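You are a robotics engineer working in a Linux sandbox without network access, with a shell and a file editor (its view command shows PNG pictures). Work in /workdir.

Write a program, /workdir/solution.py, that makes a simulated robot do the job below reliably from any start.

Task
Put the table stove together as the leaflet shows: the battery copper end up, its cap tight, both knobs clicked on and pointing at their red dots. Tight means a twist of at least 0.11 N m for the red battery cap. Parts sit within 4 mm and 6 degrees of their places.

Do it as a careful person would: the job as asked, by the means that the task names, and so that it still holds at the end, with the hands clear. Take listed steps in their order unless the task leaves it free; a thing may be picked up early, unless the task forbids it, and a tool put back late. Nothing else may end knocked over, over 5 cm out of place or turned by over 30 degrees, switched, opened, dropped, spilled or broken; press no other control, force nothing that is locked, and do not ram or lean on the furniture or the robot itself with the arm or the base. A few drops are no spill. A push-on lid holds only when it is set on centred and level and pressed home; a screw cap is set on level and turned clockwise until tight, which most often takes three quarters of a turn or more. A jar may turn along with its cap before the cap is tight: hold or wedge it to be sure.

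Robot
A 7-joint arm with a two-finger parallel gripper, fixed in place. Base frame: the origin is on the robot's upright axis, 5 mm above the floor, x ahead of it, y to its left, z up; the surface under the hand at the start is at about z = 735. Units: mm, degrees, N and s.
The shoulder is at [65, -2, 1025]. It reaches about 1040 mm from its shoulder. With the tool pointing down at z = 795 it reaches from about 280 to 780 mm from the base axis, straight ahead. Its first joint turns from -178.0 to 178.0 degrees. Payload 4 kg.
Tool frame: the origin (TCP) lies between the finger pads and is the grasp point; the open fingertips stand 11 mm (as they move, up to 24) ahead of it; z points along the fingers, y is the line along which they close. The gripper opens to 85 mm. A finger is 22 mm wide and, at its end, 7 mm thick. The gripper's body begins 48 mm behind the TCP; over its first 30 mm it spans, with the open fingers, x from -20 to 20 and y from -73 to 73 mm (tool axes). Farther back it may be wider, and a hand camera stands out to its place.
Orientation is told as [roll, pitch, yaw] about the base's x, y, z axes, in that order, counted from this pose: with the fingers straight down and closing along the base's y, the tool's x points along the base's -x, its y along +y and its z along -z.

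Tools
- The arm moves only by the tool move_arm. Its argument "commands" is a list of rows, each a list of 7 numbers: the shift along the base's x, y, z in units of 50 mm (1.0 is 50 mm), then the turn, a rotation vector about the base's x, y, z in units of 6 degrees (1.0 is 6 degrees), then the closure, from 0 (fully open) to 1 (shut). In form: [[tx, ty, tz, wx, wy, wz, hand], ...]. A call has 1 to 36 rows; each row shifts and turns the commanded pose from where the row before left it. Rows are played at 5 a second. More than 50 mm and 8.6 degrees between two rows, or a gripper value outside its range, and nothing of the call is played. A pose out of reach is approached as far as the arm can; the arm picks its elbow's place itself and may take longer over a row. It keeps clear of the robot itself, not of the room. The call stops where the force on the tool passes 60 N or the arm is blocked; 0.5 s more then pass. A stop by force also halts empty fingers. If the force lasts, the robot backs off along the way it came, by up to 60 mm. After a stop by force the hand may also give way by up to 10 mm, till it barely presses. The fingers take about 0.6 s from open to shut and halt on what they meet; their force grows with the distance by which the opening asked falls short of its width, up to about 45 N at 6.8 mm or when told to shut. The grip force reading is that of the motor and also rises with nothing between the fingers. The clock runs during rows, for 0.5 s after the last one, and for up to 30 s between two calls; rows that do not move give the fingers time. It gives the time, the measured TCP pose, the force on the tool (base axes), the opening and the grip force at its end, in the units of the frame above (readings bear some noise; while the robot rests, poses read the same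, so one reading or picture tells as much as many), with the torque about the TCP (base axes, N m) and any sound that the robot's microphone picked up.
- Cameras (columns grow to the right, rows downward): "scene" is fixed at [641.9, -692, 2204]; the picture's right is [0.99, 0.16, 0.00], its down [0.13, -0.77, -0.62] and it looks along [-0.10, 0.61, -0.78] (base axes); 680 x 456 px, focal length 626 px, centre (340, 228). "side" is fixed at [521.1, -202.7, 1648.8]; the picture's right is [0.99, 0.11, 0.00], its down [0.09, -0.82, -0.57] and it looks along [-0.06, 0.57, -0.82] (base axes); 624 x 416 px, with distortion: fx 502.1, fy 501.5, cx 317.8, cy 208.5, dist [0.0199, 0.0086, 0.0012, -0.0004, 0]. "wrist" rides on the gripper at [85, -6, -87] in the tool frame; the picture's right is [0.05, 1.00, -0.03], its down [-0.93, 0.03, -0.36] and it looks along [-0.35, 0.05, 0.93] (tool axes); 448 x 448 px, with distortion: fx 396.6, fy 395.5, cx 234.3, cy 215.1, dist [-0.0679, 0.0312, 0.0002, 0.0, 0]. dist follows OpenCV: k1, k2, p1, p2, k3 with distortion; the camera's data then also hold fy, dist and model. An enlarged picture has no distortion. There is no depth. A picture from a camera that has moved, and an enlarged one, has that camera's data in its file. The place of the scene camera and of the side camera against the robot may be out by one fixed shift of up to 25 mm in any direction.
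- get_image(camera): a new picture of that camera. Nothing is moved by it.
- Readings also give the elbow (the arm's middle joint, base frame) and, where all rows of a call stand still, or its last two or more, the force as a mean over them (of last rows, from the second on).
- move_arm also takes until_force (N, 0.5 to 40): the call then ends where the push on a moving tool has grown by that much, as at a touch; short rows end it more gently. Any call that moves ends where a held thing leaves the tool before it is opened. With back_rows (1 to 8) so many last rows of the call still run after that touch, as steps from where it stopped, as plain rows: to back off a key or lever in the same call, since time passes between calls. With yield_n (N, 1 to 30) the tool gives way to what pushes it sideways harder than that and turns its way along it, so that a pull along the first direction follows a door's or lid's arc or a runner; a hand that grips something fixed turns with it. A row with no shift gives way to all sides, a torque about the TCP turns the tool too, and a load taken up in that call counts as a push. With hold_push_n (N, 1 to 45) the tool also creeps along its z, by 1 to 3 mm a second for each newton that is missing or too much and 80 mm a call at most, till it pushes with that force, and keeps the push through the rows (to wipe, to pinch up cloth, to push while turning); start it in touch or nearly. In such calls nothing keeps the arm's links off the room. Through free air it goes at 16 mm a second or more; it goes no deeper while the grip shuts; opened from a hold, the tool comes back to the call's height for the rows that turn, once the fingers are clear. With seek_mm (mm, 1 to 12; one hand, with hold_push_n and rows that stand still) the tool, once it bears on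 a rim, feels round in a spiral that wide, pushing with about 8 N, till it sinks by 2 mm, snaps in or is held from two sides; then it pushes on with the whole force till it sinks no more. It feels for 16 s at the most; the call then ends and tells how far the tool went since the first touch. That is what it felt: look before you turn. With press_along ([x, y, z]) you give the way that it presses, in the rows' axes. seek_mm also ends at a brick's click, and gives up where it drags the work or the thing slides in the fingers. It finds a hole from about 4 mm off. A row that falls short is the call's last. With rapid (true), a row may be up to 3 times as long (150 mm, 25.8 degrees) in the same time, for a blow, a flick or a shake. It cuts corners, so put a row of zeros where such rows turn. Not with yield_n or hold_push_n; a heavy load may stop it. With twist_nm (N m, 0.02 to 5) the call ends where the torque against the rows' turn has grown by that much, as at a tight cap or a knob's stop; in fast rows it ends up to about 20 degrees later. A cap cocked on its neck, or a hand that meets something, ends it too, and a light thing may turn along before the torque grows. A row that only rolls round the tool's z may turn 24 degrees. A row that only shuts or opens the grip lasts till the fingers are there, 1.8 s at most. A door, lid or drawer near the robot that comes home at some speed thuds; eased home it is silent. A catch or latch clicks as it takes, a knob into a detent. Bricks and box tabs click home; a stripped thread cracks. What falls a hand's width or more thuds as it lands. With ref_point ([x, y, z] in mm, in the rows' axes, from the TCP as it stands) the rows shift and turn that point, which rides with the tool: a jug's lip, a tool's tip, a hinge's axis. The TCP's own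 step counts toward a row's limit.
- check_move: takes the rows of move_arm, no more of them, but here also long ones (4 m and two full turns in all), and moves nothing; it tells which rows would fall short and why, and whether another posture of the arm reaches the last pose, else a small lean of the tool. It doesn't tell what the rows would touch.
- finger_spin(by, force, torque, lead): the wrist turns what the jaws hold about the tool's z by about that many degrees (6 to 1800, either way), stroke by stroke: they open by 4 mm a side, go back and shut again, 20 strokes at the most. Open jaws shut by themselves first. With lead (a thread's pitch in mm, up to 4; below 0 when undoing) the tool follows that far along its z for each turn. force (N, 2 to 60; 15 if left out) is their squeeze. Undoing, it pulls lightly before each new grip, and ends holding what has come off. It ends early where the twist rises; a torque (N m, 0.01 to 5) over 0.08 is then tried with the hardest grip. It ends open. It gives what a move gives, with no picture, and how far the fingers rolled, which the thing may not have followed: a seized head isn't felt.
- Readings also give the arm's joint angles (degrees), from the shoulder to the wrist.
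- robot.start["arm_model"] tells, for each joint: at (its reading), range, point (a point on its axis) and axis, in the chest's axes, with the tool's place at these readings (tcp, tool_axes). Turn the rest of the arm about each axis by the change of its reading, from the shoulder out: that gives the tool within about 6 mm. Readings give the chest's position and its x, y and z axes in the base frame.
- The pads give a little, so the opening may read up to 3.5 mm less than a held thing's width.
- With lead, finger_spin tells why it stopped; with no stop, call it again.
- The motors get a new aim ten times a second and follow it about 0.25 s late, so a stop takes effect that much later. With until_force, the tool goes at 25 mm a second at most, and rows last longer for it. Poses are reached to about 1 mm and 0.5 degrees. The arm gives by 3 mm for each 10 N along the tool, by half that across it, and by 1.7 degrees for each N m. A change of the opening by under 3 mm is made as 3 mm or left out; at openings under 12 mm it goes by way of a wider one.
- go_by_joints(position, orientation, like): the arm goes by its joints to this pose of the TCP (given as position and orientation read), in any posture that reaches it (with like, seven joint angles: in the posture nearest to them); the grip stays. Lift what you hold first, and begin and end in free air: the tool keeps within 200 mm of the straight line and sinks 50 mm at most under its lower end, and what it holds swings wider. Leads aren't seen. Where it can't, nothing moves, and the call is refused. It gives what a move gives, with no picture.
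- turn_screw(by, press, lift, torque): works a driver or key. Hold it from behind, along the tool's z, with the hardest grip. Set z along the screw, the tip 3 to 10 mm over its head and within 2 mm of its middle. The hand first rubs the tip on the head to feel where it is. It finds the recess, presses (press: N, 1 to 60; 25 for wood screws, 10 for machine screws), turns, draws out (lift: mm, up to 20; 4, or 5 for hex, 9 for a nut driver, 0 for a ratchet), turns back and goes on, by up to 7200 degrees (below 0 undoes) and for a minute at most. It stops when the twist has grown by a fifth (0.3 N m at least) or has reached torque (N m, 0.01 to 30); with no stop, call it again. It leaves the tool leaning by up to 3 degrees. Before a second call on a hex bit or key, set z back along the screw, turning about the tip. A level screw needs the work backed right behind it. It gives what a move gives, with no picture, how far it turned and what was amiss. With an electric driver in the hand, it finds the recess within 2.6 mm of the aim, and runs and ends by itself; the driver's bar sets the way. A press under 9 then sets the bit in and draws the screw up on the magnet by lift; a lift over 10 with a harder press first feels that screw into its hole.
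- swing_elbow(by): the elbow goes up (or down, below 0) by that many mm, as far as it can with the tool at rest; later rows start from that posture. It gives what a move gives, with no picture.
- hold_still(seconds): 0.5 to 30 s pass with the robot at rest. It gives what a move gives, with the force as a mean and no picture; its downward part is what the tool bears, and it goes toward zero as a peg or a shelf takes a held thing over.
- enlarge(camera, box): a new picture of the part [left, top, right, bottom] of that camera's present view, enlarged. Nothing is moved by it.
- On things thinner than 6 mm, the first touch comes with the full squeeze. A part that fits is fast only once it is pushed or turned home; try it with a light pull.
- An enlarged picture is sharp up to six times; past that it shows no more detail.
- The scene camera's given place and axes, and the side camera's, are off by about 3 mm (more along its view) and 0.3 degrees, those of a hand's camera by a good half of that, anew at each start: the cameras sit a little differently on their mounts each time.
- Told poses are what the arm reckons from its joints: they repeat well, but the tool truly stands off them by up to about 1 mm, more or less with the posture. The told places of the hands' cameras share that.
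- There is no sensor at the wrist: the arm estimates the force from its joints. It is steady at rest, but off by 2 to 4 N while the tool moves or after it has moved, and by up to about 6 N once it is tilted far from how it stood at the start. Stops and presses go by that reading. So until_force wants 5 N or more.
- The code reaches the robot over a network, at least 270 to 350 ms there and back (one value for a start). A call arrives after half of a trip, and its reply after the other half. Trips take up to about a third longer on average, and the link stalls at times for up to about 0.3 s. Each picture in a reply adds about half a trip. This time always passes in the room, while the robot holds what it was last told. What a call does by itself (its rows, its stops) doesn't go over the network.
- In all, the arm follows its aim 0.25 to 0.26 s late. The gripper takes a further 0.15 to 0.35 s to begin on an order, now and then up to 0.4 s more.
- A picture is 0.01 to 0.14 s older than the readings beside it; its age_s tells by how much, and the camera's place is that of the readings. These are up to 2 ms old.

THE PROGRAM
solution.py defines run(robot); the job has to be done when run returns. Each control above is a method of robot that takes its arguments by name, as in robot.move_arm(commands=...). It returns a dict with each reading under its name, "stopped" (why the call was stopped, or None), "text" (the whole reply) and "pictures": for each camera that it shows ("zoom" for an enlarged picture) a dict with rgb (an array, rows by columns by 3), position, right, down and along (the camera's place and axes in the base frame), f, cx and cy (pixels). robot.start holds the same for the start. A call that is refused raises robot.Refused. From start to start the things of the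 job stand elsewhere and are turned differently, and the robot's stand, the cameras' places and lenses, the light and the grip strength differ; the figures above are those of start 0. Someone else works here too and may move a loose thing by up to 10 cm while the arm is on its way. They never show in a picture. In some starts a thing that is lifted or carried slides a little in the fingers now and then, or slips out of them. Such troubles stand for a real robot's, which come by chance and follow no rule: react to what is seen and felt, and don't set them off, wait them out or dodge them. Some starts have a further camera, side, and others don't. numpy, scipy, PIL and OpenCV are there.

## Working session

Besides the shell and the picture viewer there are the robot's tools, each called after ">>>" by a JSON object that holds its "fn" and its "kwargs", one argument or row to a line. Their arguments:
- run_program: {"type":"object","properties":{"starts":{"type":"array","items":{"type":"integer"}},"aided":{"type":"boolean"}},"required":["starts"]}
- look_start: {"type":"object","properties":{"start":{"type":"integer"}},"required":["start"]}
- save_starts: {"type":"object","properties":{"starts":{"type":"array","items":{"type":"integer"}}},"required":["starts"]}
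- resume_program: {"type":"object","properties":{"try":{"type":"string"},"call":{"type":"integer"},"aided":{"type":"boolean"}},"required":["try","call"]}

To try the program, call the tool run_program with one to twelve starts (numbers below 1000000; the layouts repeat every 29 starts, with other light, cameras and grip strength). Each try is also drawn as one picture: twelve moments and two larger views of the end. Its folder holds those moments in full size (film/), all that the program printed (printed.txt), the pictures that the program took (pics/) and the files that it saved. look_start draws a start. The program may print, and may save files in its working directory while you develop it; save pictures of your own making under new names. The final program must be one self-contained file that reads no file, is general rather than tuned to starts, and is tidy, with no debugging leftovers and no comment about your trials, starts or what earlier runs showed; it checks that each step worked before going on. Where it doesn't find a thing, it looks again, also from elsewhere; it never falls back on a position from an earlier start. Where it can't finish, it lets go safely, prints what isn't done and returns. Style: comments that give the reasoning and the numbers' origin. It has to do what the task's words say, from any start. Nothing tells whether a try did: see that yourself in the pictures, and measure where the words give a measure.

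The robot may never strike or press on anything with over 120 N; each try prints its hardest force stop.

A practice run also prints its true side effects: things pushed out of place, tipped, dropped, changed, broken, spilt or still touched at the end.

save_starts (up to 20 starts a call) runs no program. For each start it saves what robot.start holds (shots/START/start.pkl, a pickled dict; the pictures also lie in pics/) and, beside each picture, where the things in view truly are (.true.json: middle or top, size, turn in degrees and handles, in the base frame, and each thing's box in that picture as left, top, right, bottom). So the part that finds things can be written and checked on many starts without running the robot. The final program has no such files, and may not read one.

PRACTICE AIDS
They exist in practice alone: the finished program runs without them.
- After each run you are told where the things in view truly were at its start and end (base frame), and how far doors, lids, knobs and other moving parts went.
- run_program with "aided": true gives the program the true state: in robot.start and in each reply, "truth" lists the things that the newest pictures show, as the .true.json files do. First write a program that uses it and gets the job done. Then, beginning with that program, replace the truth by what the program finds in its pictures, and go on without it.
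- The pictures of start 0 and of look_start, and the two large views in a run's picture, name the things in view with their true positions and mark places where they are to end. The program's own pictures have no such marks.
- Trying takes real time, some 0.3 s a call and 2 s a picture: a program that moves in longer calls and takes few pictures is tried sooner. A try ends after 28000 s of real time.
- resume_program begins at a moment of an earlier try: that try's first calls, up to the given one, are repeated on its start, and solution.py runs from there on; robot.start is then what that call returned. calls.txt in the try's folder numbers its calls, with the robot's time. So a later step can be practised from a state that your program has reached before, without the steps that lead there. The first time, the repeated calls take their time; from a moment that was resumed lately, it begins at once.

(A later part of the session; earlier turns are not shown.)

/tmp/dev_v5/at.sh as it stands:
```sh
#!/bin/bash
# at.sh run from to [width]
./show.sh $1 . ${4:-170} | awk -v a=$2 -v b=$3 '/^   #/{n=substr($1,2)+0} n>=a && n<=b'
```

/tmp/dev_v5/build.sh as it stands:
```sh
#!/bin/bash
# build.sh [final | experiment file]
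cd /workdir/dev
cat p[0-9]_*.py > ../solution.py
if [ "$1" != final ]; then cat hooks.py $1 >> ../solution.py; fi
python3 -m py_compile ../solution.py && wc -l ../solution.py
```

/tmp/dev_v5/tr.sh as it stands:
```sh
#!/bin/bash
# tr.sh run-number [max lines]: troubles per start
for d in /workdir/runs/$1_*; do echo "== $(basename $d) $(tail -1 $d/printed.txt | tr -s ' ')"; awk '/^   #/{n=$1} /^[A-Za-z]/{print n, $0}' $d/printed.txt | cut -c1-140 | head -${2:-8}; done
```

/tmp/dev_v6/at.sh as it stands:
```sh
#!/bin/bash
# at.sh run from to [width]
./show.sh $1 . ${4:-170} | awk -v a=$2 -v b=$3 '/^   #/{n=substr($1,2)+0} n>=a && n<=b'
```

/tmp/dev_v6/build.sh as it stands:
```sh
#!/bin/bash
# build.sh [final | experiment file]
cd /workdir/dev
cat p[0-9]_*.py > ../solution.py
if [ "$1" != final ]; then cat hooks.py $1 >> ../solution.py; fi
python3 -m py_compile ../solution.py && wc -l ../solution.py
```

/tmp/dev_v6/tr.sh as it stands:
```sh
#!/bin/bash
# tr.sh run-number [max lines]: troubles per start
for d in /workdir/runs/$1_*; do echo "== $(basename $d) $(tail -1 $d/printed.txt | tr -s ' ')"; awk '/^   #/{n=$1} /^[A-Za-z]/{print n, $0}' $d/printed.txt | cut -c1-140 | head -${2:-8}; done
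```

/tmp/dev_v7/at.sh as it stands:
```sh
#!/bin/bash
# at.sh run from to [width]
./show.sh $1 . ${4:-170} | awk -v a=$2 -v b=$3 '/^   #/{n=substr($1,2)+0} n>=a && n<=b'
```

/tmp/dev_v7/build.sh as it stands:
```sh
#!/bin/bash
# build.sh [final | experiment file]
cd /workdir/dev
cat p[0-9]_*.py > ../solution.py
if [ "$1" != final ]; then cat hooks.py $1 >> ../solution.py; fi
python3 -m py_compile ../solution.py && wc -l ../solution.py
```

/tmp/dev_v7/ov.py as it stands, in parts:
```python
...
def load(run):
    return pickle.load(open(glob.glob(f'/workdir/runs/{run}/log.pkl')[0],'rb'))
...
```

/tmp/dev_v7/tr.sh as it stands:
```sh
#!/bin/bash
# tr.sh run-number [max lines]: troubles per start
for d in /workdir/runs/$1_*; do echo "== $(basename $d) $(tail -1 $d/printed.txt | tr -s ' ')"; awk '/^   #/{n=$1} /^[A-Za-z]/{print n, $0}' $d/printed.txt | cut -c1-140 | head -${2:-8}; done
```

>>> {"fn": "run_program", "kwargs": {
  "starts": [300,301,302,303,304,305,306,307]
}}

```text
start 300: the program ran to its end; ended at 804 s after 404 calls; force stops 0; side effects: none; picture: runs/032_start300/film.png
truly, at the start (base frame, mm): table stove middle [521.0, 390.0, 772.0], turned 137.0 degrees; drip bowl middle [54.0, 562.0, 745.0], turned 83.0 degrees; large burner head middle [363.0, 639.0, 752.0], turned -143.0 degrees; large flame ring middle [292.0, 555.0, 749.0], turned 121.0 degrees; large burner lid middle [261.0, 465.0, 750.0], turned 82.0 degrees; iron pot stand middle [268.0, 683.0, 770.0], turned -4.0 degrees; drip bowl middle [685.0, 102.0, 750.0], turned 25.0 degrees; small burner head middle [739.0, 327.0, 752.0], turned 111.0 degrees; small flame ring middle [653.0, 201.0, 749.0], turned 85.0 degrees; small burner lid middle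 [600.0, 137.0, 750.0], turned -83.0 degrees; iron pot stand middle [875.0, 148.0, 769.0], turned 90.0 degrees; battery middle [542.0, 54.0, 767.0], turned 7.0 degrees; stove knob middle [223.0, 350.0, 755.0], turned 100.0 degrees; stove knob middle [512.0, 107.0, 755.0], turned -28.0 degrees; red battery cap middle [598.0, -5.0, 753.0], turned -171.0 degrees; grey draining board middle [696.0, 124.0, 738.0], turned -49.0 degrees
truly, at the end (base frame, mm): table stove middle [522.0, 390.0, 772.0], turned 137.0 degrees; drip bowl middle [449.0, 419.0, 798.0], turned 42.0 degrees; large burner head middle [556.0, 319.0, 810.0], turned 175.0 degrees; large flame ring middle [557.0, 320.0, 820.0], turned 78.0 degrees; large burner lid middle [556.0, 320.0, 826.0], turned 39.0 degrees; iron pot stand middle [449.0, 420.0, 819.0], turned -43.0 degrees; drip bowl middle [556.0, 319.0, 798.0], turned 40.0 degrees; small burner head middle [448.0, 420.0, 810.0], turned 127.0 degrees; small flame ring middle [448.0, 420.0, 820.0], turned 102.0 degrees; small burner lid middle [448.0, 420.0, 826.0], turned -37.0 degrees; iron pot stand middle [557.0, 319.0, 819.0], turned 137.0 degrees; battery middle [485.0, 526.0, 786.0], turned 62.0 degrees; stove knob middle [544.0, 480.0, 804.0], turned 137.0 degrees; stove knob middle [610.0, 420.0, 804.0], turned 137.0 degrees; red battery cap middle [485.0, 525.0, 803.0], turned 27.0 degrees; table stove leaflet middle [681.0, 620.0, 861.0], turned -46.0 degrees
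The stove is put together.

start 301: the program ran to its end; ended at 748 s after 415 calls; force stops 0; side effects: none; picture: runs/032_start301/film.png
truly, at the start (base frame, mm): table stove middle [432.0, 418.0, 778.0], turned 140.0 degrees; drip bowl middle [78.0, 561.0, 755.0], turned -88.0 degrees; large burner head middle [369.0, 757.0, 747.0], turned -94.0 degrees; large flame ring middle [173.0, 516.0, 754.0], turned 32.0 degrees; large burner lid middle [253.0, 630.0, 755.0], turned 92.0 degrees; iron pot stand middle [211.0, 744.0, 775.0], turned 115.0 degrees; drip bowl middle [643.0, 124.0, 755.0], turned -78.0 degrees; small burner head middle [673.0, 362.0, 757.0], turned 68.0 degrees; small flame ring middle [625.0, 264.0, 754.0], turned -67.0 degrees; small burner lid middle [556.0, 252.0, 755.0], turned -167.0 degrees; iron pot stand middle [784.0, 251.0, 775.0], turned -49.0 degrees; battery middle [564.0, 110.0, 772.0], turned 43.0 degrees; stove knob middle [130.0, 465.0, 760.0], turned -119.0 degrees; stove knob middle [471.0, 177.0, 760.0], turned -109.0 degrees; red battery cap middle [569.0, 41.0, 754.0], turned 5.0 degrees; green draining board middle [182.0, 642.0, 743.0], turned -44.0 degrees
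truly, at the end (base frame, mm): table stove middle [432.0, 418.0, 778.0], turned 141.0 degrees; drip bowl middle [358.0, 443.0, 804.0], turned -97.0 degrees; large burner head middle [472.0, 349.0, 815.0], turned -103.0 degrees; large flame ring middle [472.0, 349.0, 825.0], turned -7.0 degrees; large burner lid middle [472.0, 350.0, 832.0], turned 52.0 degrees; iron pot stand middle [357.0, 442.0, 824.0], turned 50.0 degrees; drip bowl middle [471.0, 350.0, 804.0], turned -58.0 degrees; small burner head middle [357.0, 444.0, 815.0], turned 88.0 degrees; small flame ring middle [357.0, 444.0, 825.0], turned -47.0 degrees; small burner lid middle [357.0, 444.0, 832.0], turned -151.0 degrees; iron pot stand middle [472.0, 350.0, 824.0], turned -40.0 degrees; battery middle [387.0, 551.0, 792.0], turned 93.0 degrees; stove knob middle [450.0, 509.0, 810.0], turned 140.0 degrees; stove knob middle [518.0, 453.0, 810.0], turned 140.0 degrees; red battery cap middle [388.0, 551.0, 809.0], turned 116.0 degrees; green draining board middle [182.0, 642.0, 743.0], turned -44.0 degrees
The stove is put together.

start 302: the program ran to its end; ended at 785 s after 416 calls; force stops 0; side effects: none; picture: runs/032_start302/film.png
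truly, at the start (base frame, mm): table stove middle [481.0, 297.0, 790.0], turned -47.0 degrees; drip bowl middle [112.0, 522.0, 765.0], turned 145.0 degrees; large burner head middle [478.0, 564.0, 763.0], turned -55.0 degrees; large flame ring middle [326.0, 483.0, 764.0], turned 124.0 degrees; large burner lid middle [261.0, 425.0, 765.0], turned 67.0 degrees; iron pot stand middle [345.0, 660.0, 786.0], turned -169.0 degrees; drip bowl middle [648.0, -71.0, 765.0], turned -119.0 degrees; small burner head middle [738.0, 134.0, 767.0], turned 140.0 degrees; small flame ring middle [646.0, 72.0, 764.0], turned 52.0 degrees; small burner lid middle [579.0, -129.0, 765.0], turned 75.0 degrees; iron pot stand middle [784.0, 32.0, 786.0], turned -161.0 degrees; battery middle [596.0, 2.0, 783.0], turned 65.0 degrees; stove knob middle [176.0, 361.0, 767.0], turned -35.0 degrees; stove knob middle [488.0, -12.0, 770.0], turned 159.0 degrees; red battery cap middle [522.0, -93.0, 764.0], turned 90.0 degrees; grey draining board middle [651.0, 33.0, 753.0], turned -53.0 degrees
truly, at the end (base frame, mm): table stove middle [481.0, 297.0, 790.0], turned -47.0 degrees; drip bowl middle [452.0, 372.0, 817.0], turned 128.0 degrees; large burner head middle [451.0, 373.0, 829.0], turned -43.0 degrees; large flame ring middle [452.0, 373.0, 839.0], turned 107.0 degrees; large burner lid middle [452.0, 373.0, 846.0], turned 49.0 degrees; iron pot stand middle [452.0, 372.0, 838.0], turned 133.0 degrees; drip bowl middle [555.0, 261.0, 817.0], turned -77.0 degrees; small burner head middle [555.0, 260.0, 829.0], turned 151.0 degrees; small flame ring middle [555.0, 261.0, 839.0], turned 65.0 degrees; small burner lid middle [556.0, 261.0, 846.0], turned 118.0 degrees; iron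 pot stand middle [555.0, 261.0, 838.0], turned -137.0 degrees; battery middle [508.0, 155.0, 805.0], turned 81.0 degrees; stove knob middle [388.0, 273.0, 823.0], turned -47.0 degrees; stove knob middle [450.0, 206.0, 823.0], turned -47.0 degrees; red battery cap middle [508.0, 154.0, 822.0], turned -87.0 degrees; table stove leaflet middle [715.0, 497.0, 879.0], turned -52.0 degrees
large burner head: the fingers didn't get down to the large burner head
The stove is put together.

start 303: the program ran to its end; ended at 770 s after 419 calls; force stops 0; side effects: none; picture: runs/032_start303/film.png
truly, at the start (base frame, mm): table stove middle [526.0, 257.0, 790.0], turned -139.0 degrees; drip bowl middle [179.0, 463.0, 766.0], turned 94.0 degrees; large burner head middle [509.0, 590.0, 758.0], turned -10.0 degrees; large flame ring middle [303.0, 381.0, 765.0], turned 38.0 degrees; large burner lid middle [385.0, 401.0, 766.0], turned 101.0 degrees; iron pot stand middle [342.0, 579.0, 787.0], turned 118.0 degrees; drip bowl middle [768.0, -107.0, 766.0], turned -40.0 degrees; small burner head middle [771.0, 134.0, 768.0], turned 49.0 degrees; small flame ring middle [606.0, 12.0, 765.0], turned -50.0 degrees; small burner lid middle [631.0, 88.0, 766.0], turned 145.0 degrees; iron pot stand middle [890.0, 56.0, 784.0], turned 129.0 degrees; battery middle [628.0, -76.0, 783.0], turned -120.0 degrees; stove knob middle [639.0, -137.0, 771.0], turned -165.0 degrees; stove knob middle [535.0, -52.0, 768.0], turned -119.0 degrees; red battery cap middle [278.0, 328.0, 769.0], turned 86.0 degrees; green draining board middle [303.0, 472.0, 754.0], turned -44.0 degrees
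truly, at the end (base frame, mm): table stove middle [526.0, 257.0, 790.0], turned -139.0 degrees; drip bowl middle [487.0, 185.0, 816.0], turned 47.0 degrees; large burner head middle [603.0, 285.0, 828.0], turned -30.0 degrees; large flame ring middle [603.0, 285.0, 838.0], turned 19.0 degrees; large burner lid middle [603.0, 285.0, 845.0], turned 82.0 degrees; iron pot stand middle [486.0, 187.0, 837.0], turned 41.0 degrees; drip bowl middle [602.0, 286.0, 816.0], turned 1.0 degrees; small burner head middle [487.0, 185.0, 828.0], turned 61.0 degrees; small flame ring middle [488.0, 186.0, 838.0], turned -39.0 degrees; small burner lid middle [488.0, 186.0, 845.0], turned 155.0 degrees; iron pot stand middle [602.0, 286.0, 837.0], turned 131.0 degrees; battery middle [384.0, 235.0, 804.0], turned -80.0 degrees; stove knob middle [437.0, 290.0, 822.0], turned -139.0 degrees; stove knob middle [505.0, 350.0, 822.0], turned -138.0 degrees; red battery cap middle [384.0, 234.0, 822.0], turned -150.0 degrees; grey draining board middle [704.0, 3.0, 754.0], turned -53.0 degrees
The stove is put together.

start 304: the program ran to its end; ended at 820 s after 443 calls; force stops 0; side effects: none; picture: runs/032_start304/film.png
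truly, at the start (base frame, mm): table stove middle [446.0, 359.0, 780.0], turned -44.0 degrees; drip bowl middle [76.0, 545.0, 756.0], turned -81.0 degrees; large burner head middle [427.0, 629.0, 758.0], turned -130.0 degrees; large flame ring middle [330.0, 544.0, 755.0], turned -175.0 degrees; large burner lid middle [247.0, 519.0, 756.0], turned 66.0 degrees; iron pot stand middle [284.0, 790.0, 774.0], turned -167.0 degrees; drip bowl middle [696.0, 72.0, 756.0], turned 171.0 degrees; small burner head middle [700.0, 381.0, 753.0], turned 145.0 degrees; small flame ring middle [630.0, 250.0, 755.0], turned -160.0 degrees; small burner lid middle [587.0, 146.0, 756.0], turned -151.0 degrees; iron pot stand middle [808.0, 189.0, 778.0], turned -89.0 degrees; battery middle [645.0, 137.0, 774.0], turned -152.0 degrees; stove knob middle [143.0, 417.0, 762.0], turned 99.0 degrees; stove knob middle [655.0, -10.0, 762.0], turned -108.0 degrees; red battery cap middle [529.0, 61.0, 760.0], turned 137.0 degrees; grey draining board middle [684.0, 138.0, 744.0], turned -45.0 degrees
truly, at the end (base frame, mm): table stove middle [446.0, 359.0, 780.0], turned -44.0 degrees; drip bowl middle [412.0, 433.0, 807.0], turned -94.0 degrees; large burner head middle [412.0, 434.0, 819.0], turned -142.0 degrees; large flame ring middle [412.0, 433.0, 829.0], turned 171.0 degrees; large burner lid middle [412.0, 434.0, 836.0], turned 53.0 degrees; iron pot stand middle [413.0, 434.0, 828.0], turned 136.0 degrees; drip bowl middle [522.0, 328.0, 807.0], turned -175.0 degrees; small burner head middle [522.0, 328.0, 819.0], turned 131.0 degrees; small flame ring middle [523.0, 328.0, 829.0], turned -142.0 degrees; small burner lid middle [523.0, 329.0, 836.0], turned -136.0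 degrees; iron pot stand middle [522.0, 327.0, 828.0], turned -43.0 degrees; battery middle [482.0, 220.0, 795.0], turned -138.0 degrees; stove knob middle [355.0, 330.0, 813.0], turned -43.0 degrees; stove knob middle [421.0, 266.0, 813.0], turned -44.0 degrees; red battery cap middle [482.0, 219.0, 813.0], turned -138.0 degrees; table stove leaflet middle [712.0, 597.0, 863.0], turned -47.0 degrees
small flame ring: the arm stopped in row 5: the held thing left the tool; the commanded pose is now the measured one
small burner lid: the arm stopped in row 4: the held thing left the tool; the commanded pose is now the measured one
The stove is put together.

start 305: the program ran to its end; ended at 737 s after 392 calls; force stops 0; side effects: none; picture: runs/032_start305/film.png
truly, at the start (base frame, mm): table stove middle [236.0, 450.0, 775.0], turned -121.0 degrees; drip bowl middle [-152.0, 517.0, 750.0], turned 75.0 degrees; large burner head middle [162.0, 668.0, 752.0], turned 155.0 degrees; large flame ring middle [66.0, 577.0, 749.0], turned 8.0 degrees; large burner lid middle [-4.0, 548.0, 750.0], turned 38.0 degrees; iron pot stand middle [26.0, 730.0, 772.0], turned -10.0 degrees; drip bowl middle [634.0, 200.0, 749.0], turned 101.0 degrees; small burner head middle [537.0, 498.0, 743.0], turned -8.0 degrees; small flame ring middle [491.0, 305.0, 749.0], turned -38.0 degrees; small burner lid middle [430.0, 365.0, 750.0], turned -172.0 degrees; iron pot stand middle [632.0, 390.0, 772.0], turned -128.0 degrees; battery middle [474.0, 187.0, 768.0], turned -12.0 degrees; stove knob middle [10.0, 391.0, 751.0], turned 120.0 degrees; stove knob middle [363.0, 269.0, 755.0], turned 151.0 degrees; red battery cap middle [498.0, 122.0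, 754.0], turned -94.0 degrees; grey draining board middle [518.0, 279.0, 738.0], turned -31.0 degrees
truly, at the end (base frame, mm): table stove middle [236.0, 450.0, 775.0], turned -121.0 degrees; drip bowl middle [221.0, 369.0, 802.0], turned 14.0 degrees; large burner head middle [301.0, 501.0, 814.0], turned 125.0 degrees; large flame ring middle [301.0, 501.0, 824.0], turned -22.0 degrees; large burner lid middle [301.0, 501.0, 831.0], turned 3.0 degrees; iron pot stand middle [221.0, 369.0, 823.0], turned -31.0 degrees; drip bowl middle [301.0, 501.0, 802.0], turned 158.0 degrees; small burner head middle [221.0, 369.0, 814.0], turned 20.0 degrees; small flame ring middle [222.0, 370.0, 824.0], turned -9.0 degrees; small burner lid middle [222.0, 370.0, 831.0], turned -143.0 degrees; iron pot stand middle [301.0, 502.0, 823.0], turned -121.0 degrees; battery middle [106.0, 385.0, 789.0], turned 44.0 degrees; stove knob middle [187.0, 533.0, 808.0], turned -121.0 degrees; stove knob middle [139.0, 454.0, 808.0], turned -121.0 degrees; red battery cap middle [106.0, 384.0, 807.0], turned 87.0 degrees; grey draining board middle [518.0, 279.0, 738.0], turned -31.0 degrees
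The stove is put together.

start 306: the program ran to its end; ended at 794 s after 429 calls; force stops 0; side effects: none; picture: runs/032_start306/film.png
truly, at the start (base frame, mm): table stove middle [509.0, 403.0, 791.0], turned 37.0 degrees; drip bowl middle [182.0, 632.0, 766.0], turned -146.0 degrees; large burner head middle [365.0, 603.0, 768.0], turned 65.0 degrees; large flame ring middle [301.0, 530.0, 765.0], turned 144.0 degrees; large burner lid middle [450.0, 631.0, 766.0], turned -9.0 degrees; iron pot stand middle [336.0, 726.0, 788.0], turned 33.0 degrees; drip bowl middle [698.0, 32.0, 766.0], turned 101.0 degrees; small burner head middle [715.0, 278.0, 768.0], turned 43.0 degrees; small flame ring middle [606.0, 52.0, 765.0], turned -31.0 degrees; small burner lid middle [615.0, -39.0, 766.0], turned -16.0 degrees; iron pot stand middle [844.0, 165.0, 788.0], turned 46.0 degrees; battery middle [534.0, 105.0, 784.0], turned -13.0 degrees; stove knob middle [243.0, 438.0, 772.0], turned 15.0 degrees; stove knob middle [654.0, 122.0, 772.0], turned 33.0 degrees; red battery cap middle [496.0, 131.0, 770.0], turned 14.0 degrees; green draining board middle [292.0, 621.0, 754.0], turned -49.0 degrees
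truly, at the end (base frame, mm): table stove middle [509.0, 403.0, 791.0], turned 37.0 degrees; drip bowl middle [429.0, 380.0, 818.0], turned 162.0 degrees; large burner head middle [428.0, 379.0, 830.0], turned 38.0 degrees; large flame ring middle [428.0, 379.0, 841.0], turned 121.0 degrees; large burner lid middle [428.0, 380.0, 848.0], turned -30.0 degrees; iron pot stand middle [428.0, 379.0, 840.0], turned 37.0 degrees; drip bowl middle [553.0, 474.0, 818.0], turned 137.0 degrees; small burner head middle [553.0, 473.0, 830.0], turned 44.0 degrees; small flame ring middle [553.0, 473.0, 841.0], turned 10.0 degrees; small burner lid middle [554.0, 473.0, 848.0], turned 21.0 degrees; iron pot stand middle [552.0, 475.0, 840.0], turned 37.0 degrees; battery middle [655.0, 416.0, 806.0], turned 28.0 degrees; stove knob middle [598.0, 363.0, 824.0], turned 37.0 degrees; stove knob middle [524.0, 306.0, 824.0], turned 37.0 degrees; red battery cap middle [655.0, 416.0, 824.0], turned 51.0 degrees; table stove leaflet middle [702.0, 675.0, 876.0], turned -61.0 degrees
small burner head: the small burner head didn't come up
small flame ring: the arm stopped in row 5: the held thing left the tool; the commanded pose is now the measured one
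The stove is put together.

start 307: the program ran to its end; ended at 870 s after 447 calls; force stops 0; side effects: none; picture: runs/032_start307/film.png
truly, at the start (base frame, mm): table stove middle [372.0, 346.0, 771.0], turned -136.0 degrees; drip bowl middle [47.0, 574.0, 749.0], turned 102.0 degrees; large burner head middle [282.0, 586.0, 751.0], turned 26.0 degrees; large flame ring middle [226.0, 523.0, 748.0], turned -36.0 degrees; large burner lid middle [376.0, 658.0, 749.0], turned -114.0 degrees; iron pot stand middle [303.0, 751.0, 769.0], turned 155.0 degrees; drip bowl middle [617.0, 57.0, 749.0], turned -27.0 degrees; small burner head middle [565.0, 262.0, 751.0], turned 103.0 degrees; small flame ring middle [545.0, 123.0, 748.0], turned -112.0 degrees; small burner lid middle [630.0, 255.0, 749.0], turned -143.0 degrees; iron pot stand middle [729.0, 207.0, 769.0], turned -159.0 degrees; battery middle [546.0, 28.0, 765.0], turned 23.0 degrees; stove knob middle [130.0, 381.0, 743.0], turned -166.0 degrees; stove knob middle [460.0, 65.0, 754.0], turned -32.0 degrees; red battery cap middle [564.0, -24.0, 752.0], turned -160.0 degrees; grey draining board middle [617.0, 140.0, 737.0], turned -41.0 degrees
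truly, at the end (base frame, mm): table stove middle [372.0, 346.0, 771.0], turned -136.0 degrees; drip bowl middle [340.0, 274.0, 796.0], turned 59.0 degrees; large burner head middle [444.0, 377.0, 808.0], turned 10.0 degrees; large flame ring middle [444.0, 377.0, 817.0], turned -52.0 degrees; large burner lid middle [444.0, 377.0, 824.0], turned -130.0 degrees; iron pot stand middle [341.0, 274.0, 817.0], turned 134.0 degrees; drip bowl middle [445.0, 377.0, 796.0], turned 15.0 degrees; small burner head middle [340.0, 275.0, 808.0], turned 117.0 degrees; small flame ring middle [340.0, 275.0, 817.0], turned -71.0 degrees; small burner lid middle [340.0, 275.0, 824.0], turned -129.0 degrees; iron pot stand middle [445.0, 377.0, 817.0], turned -136.0 degrees; battery middle [238.0, 317.0, 785.0], turned 60.0 degrees; stove knob middle [284.0, 373.0, 802.0], turned -136.0 degrees; stove knob middle [347.0, 434.0, 802.0], turned -136.0 degrees; red battery cap middle [237.0, 317.0, 802.0], turned 42.0 degrees; grey draining board middle [617.0, 140.0, 737.0], turned -41.0 degrees
small flame ring: the small flame ring didn't come up
pot stand: the arm stopped in row 4: the held thing left the tool; the commanded pose is now the measured one
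The stove is put together.
```

View /workdir/runs/032_start307/film.png

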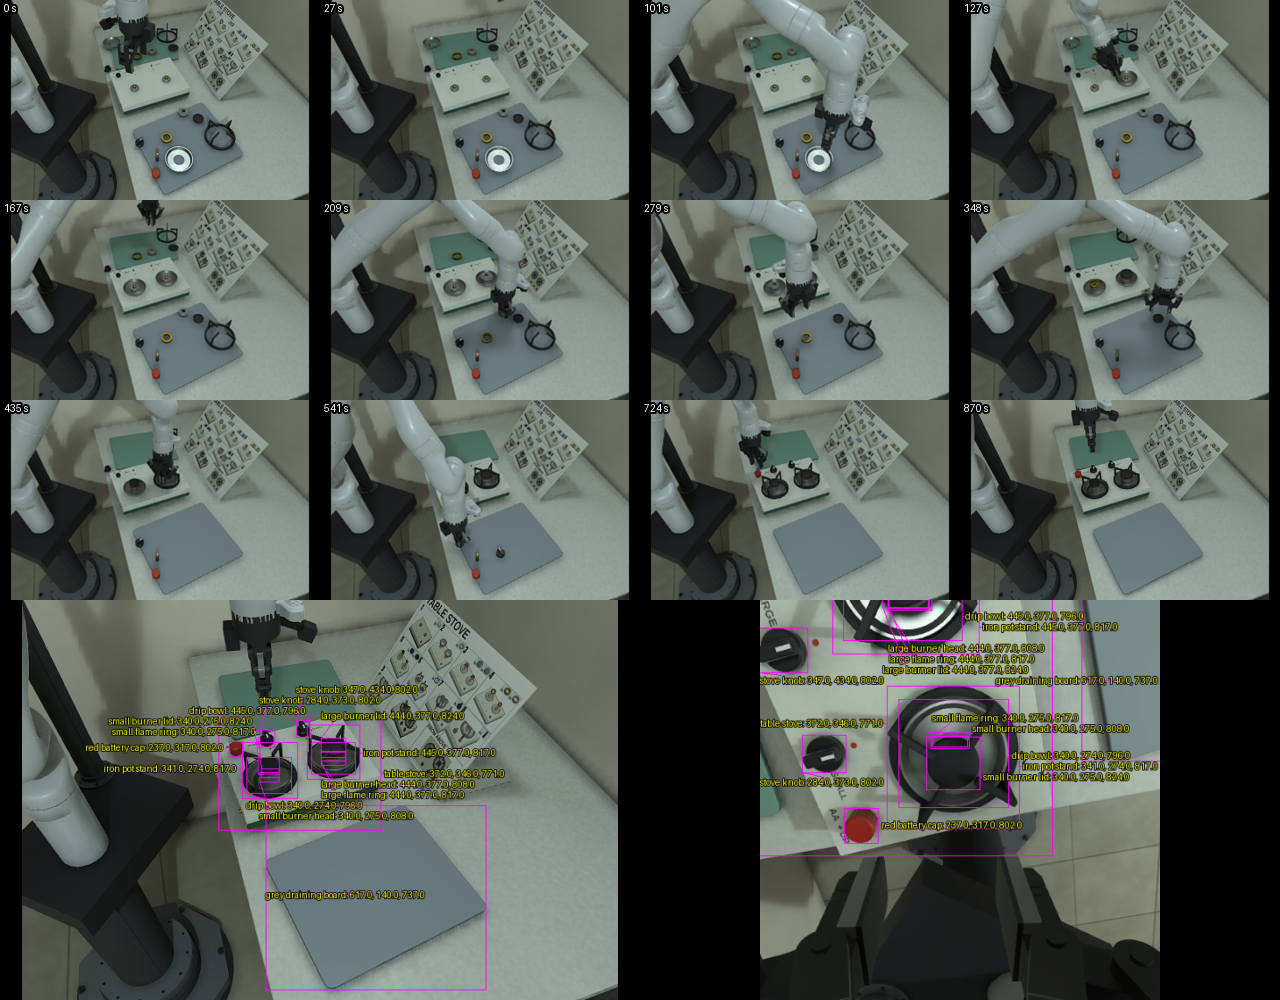

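```bash
cd /workdir/runs && ls 032_start307 032_start307/film | head -40; tail -22 032_start307/calls.txt | cut -c1-250; for d in 032_*; do echo $d; grep -n -i -E "left the tool|thud|crack" $d/calls.txt | cut -c1-220; done
```

```text
032_start307:
calls.txt
film
film.png
pics
printed.txt
solution.py

032_start307/film:
00_0s.png
01_27s.png
02_101s.png
03_127s.png
04_167s.png
05_209s.png
06_279s.png
07_348s.png
08_435s.png
09_541s.png
10_724s.png
11_870s.png
426 840.5 s move_arm
427 842.8 s move_arm
428 843.1 s enlarge
429 844.7 s move_arm
430 846.1 s move_arm
431 847.5 s move_arm
432 848.9 s move_arm
433 849.2 s enlarge
434 850.9 s move_arm
435 852.3 s move_arm
436 853.7 s move_arm
437 855.3 s move_arm
438 855.6 s enlarge
439 857.3 s move_arm
440 858.9 s move_arm
441 860.7 s move_arm
442 862.1 s move_arm
443 864.8 s move_arm
444 865.1 s enlarge
445 867.6 s move_arm
446 868.0 s enlarge
447 869.6 s move_arm
032_start300
032_start301
032_start302
032_start303
032_start304
032_start305
032_start306
032_start307
```

```bash
cd /workdir/dev && cat caps.py; python3 caps.py 028; python3 caps.py 029; ./build.sh
```

```text
import sys,re,glob,numpy as np
for d in sorted(glob.glob(f'/workdir/runs/{sys.argv[1]}_*')):
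    t=open(d+'/printed.txt').read()
    m=re.findall(r'stove \[([^\]]*)\] \S+ scale ([\d.]+)',t)
    if not m or '> screw_tight' not in t: continue
    top=float(m[0][0].split()[2]); sc=float(m[0][1]); t=t[t.index('> screw_tight'):]
    z=[float(x.split()[2])-top-(2.1+10.45)*sc for x in re.findall(r'screw_tight battery cap q.* at\[([^\]]*)\]',t)]
    L=[l for l in t.split('\n') if l.startswith('   #')]; S=[i for i,l in enumerate(L) if 'twist_nm' in l]
    vec=lambda k,l:np.array(list(map(float,re.search(' '+k+r'\[([^\]]*)\]',l)[1].split(','))))
    s=''.join('S' if 'stopped' in L[i] else '.' for i in S)
    print(d.split('/')[-1],'z %.1f..%.1f'%(z[0],z[-1]),s,'Fmax %.0f'%max(np.hypot(*vec('F',L[i])[:2]) for i in S),'Tend %.2f'%(vec('T',L[S[-1]+4])[2]-vec('T',L[S[-1]+5])[2]))
028_start111 z 6.6..0.3 ............SSS Fmax 3 Tend 0.26
028_start207 z 6.3..0.1 ............SSSS Fmax 4 Tend 0.36
028_start209 z 5.7..-0.2 ............SSS Fmax 4 Tend 0.40
028_start211 z 6.1..0.1 S...........SSS Fmax 3 Tend 0.33
028_start216 z 7.0..-0.1 ..............SSS Fmax 3 Tend 0.40
028_start230 z 6.8..0.3 ..............SS Fmax 5 Tend 0.21
028_start240 z 6.2..0.0 ............SS Fmax 5 Tend 0.30
029_start203 z 4.9..-0.0 ..........SSS Fmax 5 Tend 0.26
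029_start204 z 7.3..0.1 ..............SSS Fmax 4 Tend 0.26
029_start213 z 4.6..0.0 ..........SS Fmax 5 Tend 0.15
029_start221 z 6.6..-0.1 ..............SSS Fmax 4 Tend 0.32
1781 ../solution.py
```

>>> {"fn": "run_program", "kwargs": {
  "starts": [302,306,307],
  "aided": true
}}

```text
start 302: the program ran to its end; ended at 766 s after 405 calls; force stops 0; side effects: none; picture: runs/033_start302/film.png
truly, at the start (base frame, mm): table stove middle [449.0, 275.0, 791.0], turned -51.0 degrees; drip bowl middle [114.0, 491.0, 766.0], turned 156.0 degrees; large burner head middle [478.0, 564.0, 764.0], turned -55.0 degrees; large flame ring middle [329.0, 480.0, 765.0], turned 124.0 degrees; large burner lid middle [263.0, 423.0, 766.0], turned 67.0 degrees; iron pot stand middle [345.0, 660.0, 788.0], turned -169.0 degrees; drip bowl middle [641.0, -83.0, 766.0], turned 124.0 degrees; small burner head middle [724.0, 126.0, 768.0], turned 141.0 degrees; small flame ring middle [634.0, 62.0, 765.0], turned 53.0 degrees; small burner lid middle [573.0, -135.0, 766.0], turned 4.0 degrees; iron pot stand middle [772.0, 26.0, 788.0], turned -160.0 degrees; battery middle [585.0, -9.0, 784.0], turned 66.0 degrees; stove knob middle [176.0, 361.0, 767.0], turned -37.0 degrees; stove knob middle [472.0, -24.0, 771.0], turned 173.0 degrees; red battery cap middle [530.0, -99.0, 770.0], turned 81.0 degrees; grey draining board middle [639.0, 24.0, 754.0], turned -52.0 degrees
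truly, at the end (base frame, mm): table stove middle [449.0, 275.0, 791.0], turned -51.0 degrees; drip bowl middle [423.0, 354.0, 818.0], turned 135.0 degrees; large burner head middle [423.0, 354.0, 830.0], turned -47.0 degrees; large flame ring middle [424.0, 355.0, 841.0], turned 103.0 degrees; large burner lid middle [424.0, 355.0, 848.0], turned 46.0 degrees; iron pot stand middle [424.0, 354.0, 840.0], turned 129.0 degrees; drip bowl middle [522.0, 234.0, 818.0], turned 161.0 degrees; small burner head middle [521.0, 232.0, 830.0], turned 149.0 degrees; small flame ring middle [521.0, 232.0, 841.0], turned 63.0 degrees; small burner lid middle [522.0, 232.0, 848.0], turned 43.0 degrees; iron pot stand middle [522.0, 233.0, 840.0], turned -141.0 degrees; battery middle [467.0, 129.0, 806.0], turned 80.0 degrees; stove knob middle [352.0, 257.0, 824.0], turned -51.0 degrees; stove knob middle [411.0, 184.0, 824.0], turned -51.0 degrees; red battery cap middle [466.0, 128.0, 824.0], turned 84.0 degrees; grey draining board middle [639.0, 24.0, 754.0], turned -52.0 degrees
                                                                                                                                                                                                                                                                                                                                                                                                                                                                                                                                                                                                                                                                                                                                                                                                                                                                                                                                                                                                                                                                                                                                                                                                                                                                                                                                                          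                                                                                                                                                                                                                                                                                                                                                                                                                                                                                                                                                                                                                                                                                                                                                                                                                                                                                                                                                                                                                                                                                                                                                                                                  
 END calls 405 t 766.1 cpu 246 mem 454

start 306: the program ran to its end; ended at 822 s after 439 calls; force stops 0; side effects: none; picture: runs/033_start306/film.png
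truly, at the start (base frame, mm): table stove middle [509.0, 403.0, 791.0], turned 37.0 degrees; drip bowl middle [182.0, 632.0, 766.0], turned -146.0 degrees; large burner head middle [365.0, 603.0, 768.0], turned 65.0 degrees; large flame ring middle [301.0, 530.0, 765.0], turned 144.0 degrees; large burner lid middle [450.0, 631.0, 766.0], turned -9.0 degrees; iron pot stand middle [336.0, 726.0, 788.0], turned 33.0 degrees; drip bowl middle [698.0, 32.0, 766.0], turned 101.0 degrees; small burner head middle [715.0, 278.0, 768.0], turned 43.0 degrees; small flame ring middle [606.0, 52.0, 765.0], turned -31.0 degrees; small burner lid middle [615.0, -39.0, 766.0], turned -16.0 degrees; iron pot stand middle [844.0, 165.0, 788.0], turned 46.0 degrees; battery middle [534.0, 105.0, 784.0], turned -13.0 degrees; stove knob middle [243.0, 438.0, 772.0], turned 15.0 degrees; stove knob middle [654.0, 122.0, 772.0], turned 33.0 degrees; red battery cap middle [496.0, 131.0, 770.0], turned 14.0 degrees; green draining board middle [292.0, 621.0, 754.0], turned -49.0 degrees
truly, at the end (base frame, mm): table stove middle [509.0, 403.0, 791.0], turned 37.0 degrees; drip bowl middle [429.0, 379.0, 818.0], turned -169.0 degrees; large burner head middle [430.0, 380.0, 830.0], turned 37.0 degrees; large flame ring middle [430.0, 380.0, 841.0], turned 121.0 degrees; large burner lid middle [429.0, 380.0, 848.0], turned -32.0 degrees; iron pot stand middle [429.0, 380.0, 840.0], turned 38.0 degrees; drip bowl middle [553.0, 474.0, 818.0], turned 137.0 degrees; small burner head middle [553.0, 474.0, 830.0], turned 51.0 degrees; small flame ring middle [553.0, 474.0, 841.0], turned 6.0 degrees; small burner lid middle [554.0, 474.0, 848.0], turned 21.0 degrees; iron pot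 stand middle [553.0, 475.0, 840.0], turned 37.0 degrees; battery middle [656.0, 416.0, 806.0], turned 37.0 degrees; stove knob middle [598.0, 363.0, 824.0], turned 37.0 degrees; stove knob middle [524.0, 306.0, 824.0], turned 37.0 degrees; red battery cap middle [655.0, 416.0, 824.0], turned 62.0 degrees; table stove leaflet middle [702.0, 675.0, 876.0], turned -61.0 degrees
                                                                                                                                                                                                                                                                                                                                                                                                                                                                                                                                                                                                                                                                                                                                                                                                                                                                                                                                                                                                                                                                                                                                                                                                                                                                                                                                                                                                                                                                                                                                                                                                                                                                                                                                                                                                                                                                                                                                                                                                                                                                                                     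                                                                                                                                                                                                                                                                                                                                                                                                                                                        
 END calls 439 t 822.1 cpu 84 mem 443

start 307: the program ran to its end; ended at 1210 s after 845 calls; force stops 0; side effects: stove battery cap on the floor; picture: runs/033_start307/film.png
truly, at the start (base frame, mm): table stove middle [372.0, 346.0, 771.0], turned -136.0 degrees; drip bowl middle [47.0, 574.0, 749.0], turned 102.0 degrees; large burner head middle [282.0, 586.0, 751.0], turned 26.0 degrees; large flame ring middle [226.0, 523.0, 748.0], turned -36.0 degrees; large burner lid middle [376.0, 658.0, 749.0], turned -114.0 degrees; iron pot stand middle [303.0, 751.0, 769.0], turned 155.0 degrees; drip bowl middle [617.0, 57.0, 749.0], turned -27.0 degrees; small burner head middle [565.0, 262.0, 751.0], turned 103.0 degrees; small flame ring middle [545.0, 123.0, 748.0], turned -112.0 degrees; small burner lid middle [630.0, 255.0, 749.0], turned -143.0 degrees; iron pot stand middle [729.0, 207.0, 769.0], turned -159.0 degrees; battery middle [546.0, 28.0, 765.0], turned 23.0 degrees; stove knob middle [130.0, 381.0, 743.0], turned -166.0 degrees; stove knob middle [460.0, 65.0, 754.0], turned -32.0 degrees; red battery cap middle [564.0, -24.0, 752.0], turned -160.0 degrees; grey draining board middle [617.0, 140.0, 737.0], turned -41.0 degrees
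truly, at the end (base frame, mm): 
                                                                                                                                                                                                                                                                                                                                                                                                                                                                                                                                                                                                                                                                                                                                                                                                                                                                                                                                                                                                                                                                                                                                                                                                                                                                                                                                                                                                                                                                                                                                                                                                                                                                                                                                                                                                                                                                                                                                                                                                                                                                                                                                                                                                                                                                                                                                                                                                                                                           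                                                                                                
 END calls 845 t 1209.8 cpu 346 mem 532
```

```bash
cd /workdir/dev && ./tr.sh 033 12; python3 caps.py 033; grep -n "^> do battery cap" ../runs/033_start307/printed.txt
```

```text
== 033_start302  END calls 405 t 766.1 cpu 246 mem 454
#403 The stove is put together.
== 033_start306  END calls 439 t 822.1 cpu 84 mem 443
#64 drip bowl: the drip bowl is no longer where it was
#226 pot stand: the arm stopped in row 2: the held thing left the tool; the commanded pose is now the measured one
#437 The stove is put together.
== 033_start307  END calls 845 t 1209.8 cpu 346 mem 532
#87 drip bowl: the arm stopped in row 5: the held thing left the tool; the commanded pose is now the measured one
#122 large burner head: the arm stopped in row 5: the held thing left the tool; the commanded pose is now the measured one
#369 battery cap: the arm stopped in row 6: the held thing left the tool; the commanded pose is now the measured one
#380 battery cap: the battery cap wasn't found
#442 battery cap: the battery cap wasn't found
#494 battery cap: the battery cap wasn't found
#557 battery cap: the battery cap wasn't found
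#610 battery cap: the battery cap wasn't found
#674 battery cap: the battery cap wasn't found
#729 battery cap: the battery cap wasn't found
#791 battery cap: the battery cap wasn't found
#843 battery cap: the battery cap wasn't found
033_start302 z 6.2..0.1 ............SSS Fmax 3 Tend 0.39
033_start306 z 5.7..-0.1 ...........SSS Fmax 5 Tend 0.25
471:> do battery cap #359
```

View /workdir/runs/033_start307/film.png

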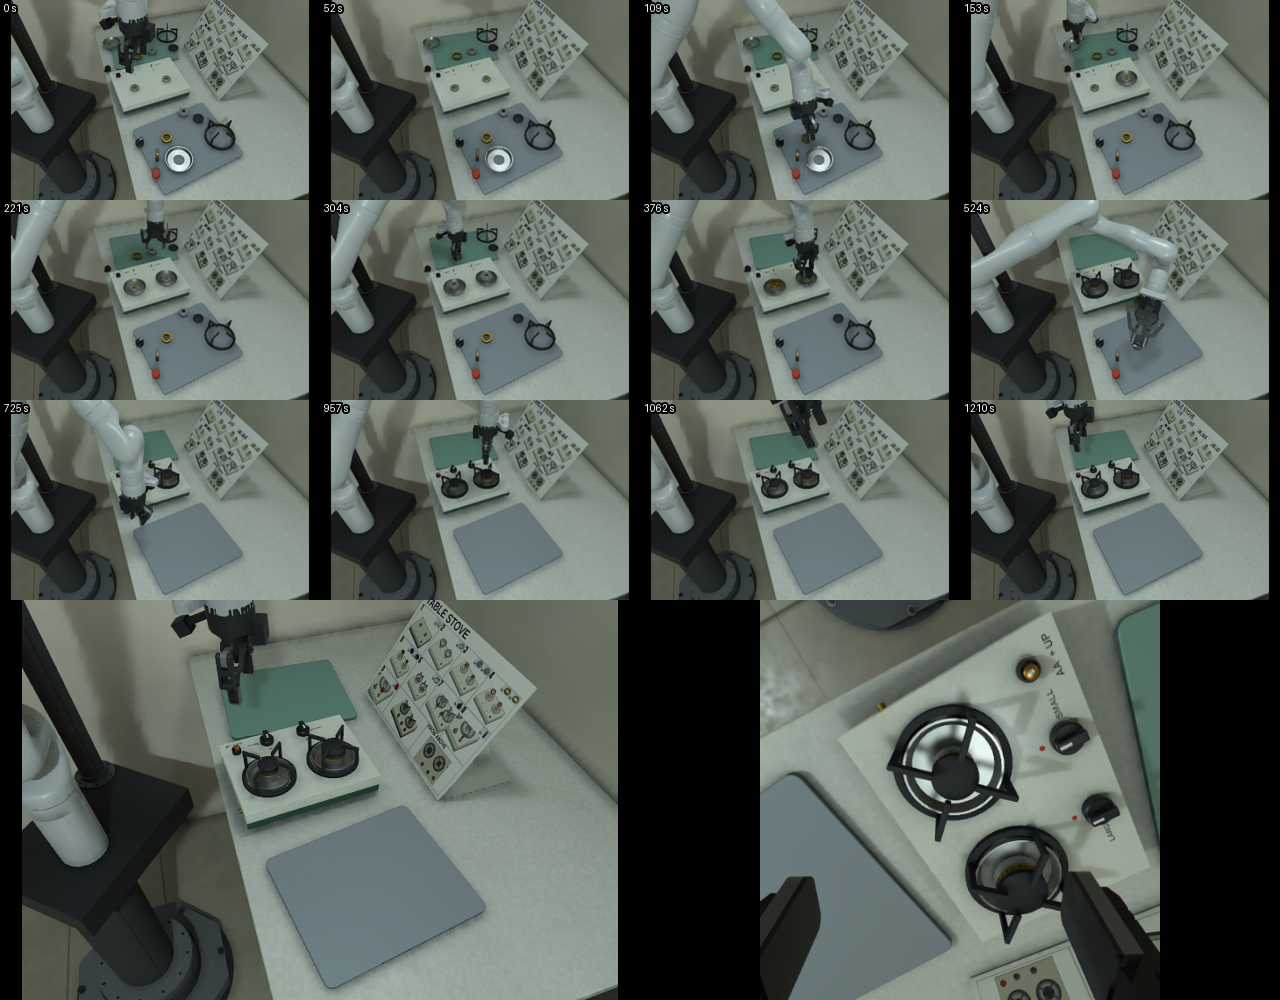

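```bash
cd /workdir/dev && ./at.sh 033_start307 364 372 260; cat dr2.py; export OMP_NUM_THREADS=1; python3 - <<'EOF'
import pickle,numpy as np
np.set_printoptions(precision=1,suppress=True,linewidth=160)
L=pickle.load(open('/workdir/runs/033_start307/log.pkl','rb'))
for n,c,a,p0,p1,g in L['calls']:
    if n==369:
        r=np.array(a['commands']); print(p0[:3,3]+np.cumsum(r[:,:3]*50,0)); print(p1[:3,3])
print([(i,v['call']) for i,v in enumerate(L['views']) if 360<=v['call']<=380])
EOF
```

```text
   #364 712.3 n6  p[561.1 -25.5 815.7] o[-0.1 0.3 -135.3] F[0.8 0.4 3.1] T[-0.35 0.16 0.09] g41.2/0.0 j[12 46 57]  
  v103 pick battery cap q0.84 s1.00 c1.0 at[561.7 -24.6 751.5] tilt 0.6 d[0.3 0.6 0.6] [-0.4  0.5  0. ] err[-2.3 -0.6 -0.5] truetilt 0
   #366 715.6 n3 UF p[561.4 -24.9 771.2] o[-0.2 -0.1 -134.8] F[0.0 2.1 1.9] T[-0.36 -0.01 0.16] g41.2/0.0 j[10 41 58]  
   #367 717.0 n1  p[561.5 -24.9 771.5] o[-0.2 -0.1 -134.8] F[0.1 2.0 2.1] T[-0.34 0.0 0.14] g28.8/44.5 j[10 41 58]  
   #368 718.7 n1 {'until_force': 14.0} p[561.7 -24.4 791.8] o[-0.2 -0.1 -134.8] F[-0.7 2.4 0.6] T[-0.29 -0.01 -0.04] g28.8/45.6 j[11 44 57]  
   #369 720.6 n17  p[433.7 109.8 792.4] o[0.1 -0.4 -105.2] F[-1.2 0.3 2.0] T[-0.11 -0.25 -0.05] g0.0/23.7 j[ 4 30 62] stopped in row 6: the held thing left the tool; the commanded pose is now the measured one 
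battery cap: the arm stopped in row 6: the held thing left the tool; the commanded pose is now the measured one
   #370 721.7 n1  p[433.9 109.9 792.4] o[0.0 -0.3 -105.2] F[-0.9 1.1 1.8] T[-0.23 -0.36 -0.11] g0.0/24.0 j[ 4 30 62]  {'heard': 'thud thud thud'}
   #371 723.3 n1  p[433.9 109.9 792.4] o[0.0 -0.3 -105.2] F[-1.0 1.1 1.9] T[-0.24 -0.38 -0.1] g40.3/0.1 j[ 4 30 62]  
   #372 724.7 n3  p[434.2 110.1 837.4] o[0.0 -0.3 -105.2] F[0.0 1.8 1.7] T[-0.27 0.22 -0.01] g40.3/0.1 j[ 4 38 61]  
# where dropped things came to rest
import glob,re,pickle,numpy as np
NAME={'iron pot stand':'pot stand','stove knob':'knob','red battery cap':'battery cap'}
for d in sorted(glob.glob('/workdir/runs/0[12][0-9]_*/printed.txt')):
    L=open(d).read().split('\n'); run=d.split('/')[-2]
    if run[:3]<'016' or run[:3]=='019' or not any('held thing left' in l for l in L): continue
    G=pickle.load(open(d.replace('printed.txt','log.pkl'),'rb'))
    for l in L:
        if l.startswith('> do'): name=' '.join(l.split()[2:-1])
        m=re.match(r'   #(\d+) ([\d.]+) move_a n(\d+).* p\[([^\]]*)\].* g([\d.-]+)/([\d.-]+)',l)
        if not m: continue
        p=np.array(eval(m[4]))
        if 'held thing left' in l:
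            u=(p-p0)[:2]; n=np.linalg.norm(u); u=u/max(n,1e-6); c=None
            for v in G['views']:
                if v['call']>int(m[1]):
                    T=[x for x in v['truth'] if NAME.get(x['name'],x['name'])==name]
                    if T: c=min(T,key=lambda x:np.linalg.norm((x['centre']-p)[:2])); break
            if c: e=(c['centre']-p)[:2]; print(run,name,'went %.0f: along %.0f aside %.0f z %.0f tilt %s'%(n,e@u,u[0]*e[1]-u[1]*e[0],c['centre'][2],c['tilt']))
        p0=p
[[561.9 -23.9 791.7]
 [534.9   4.4 791.7]
 [507.9  32.6 791.7]
 [480.9  60.9 791.7]
 [453.9  89.2 791.7]
 [426.9 117.4 791.7]
 [413.4 131.6 813.4]
 [399.8 145.7 835.1]
 [386.3 159.8 862.4]
 [372.8 174.  889.6]
 [345.8 202.2 889.6]
 [318.8 230.5 889.6]
 [291.8 258.7 889.6]
 [264.8 287.  889.6]
 [237.8 315.3 889.6]
 [237.8 315.3 884.2]
 [237.8 315.3 884.2]]
[433.7 109.8 792.4]
[(101, 362), (102, 363), (103, 365), (104, 375), (105, 378)]
```

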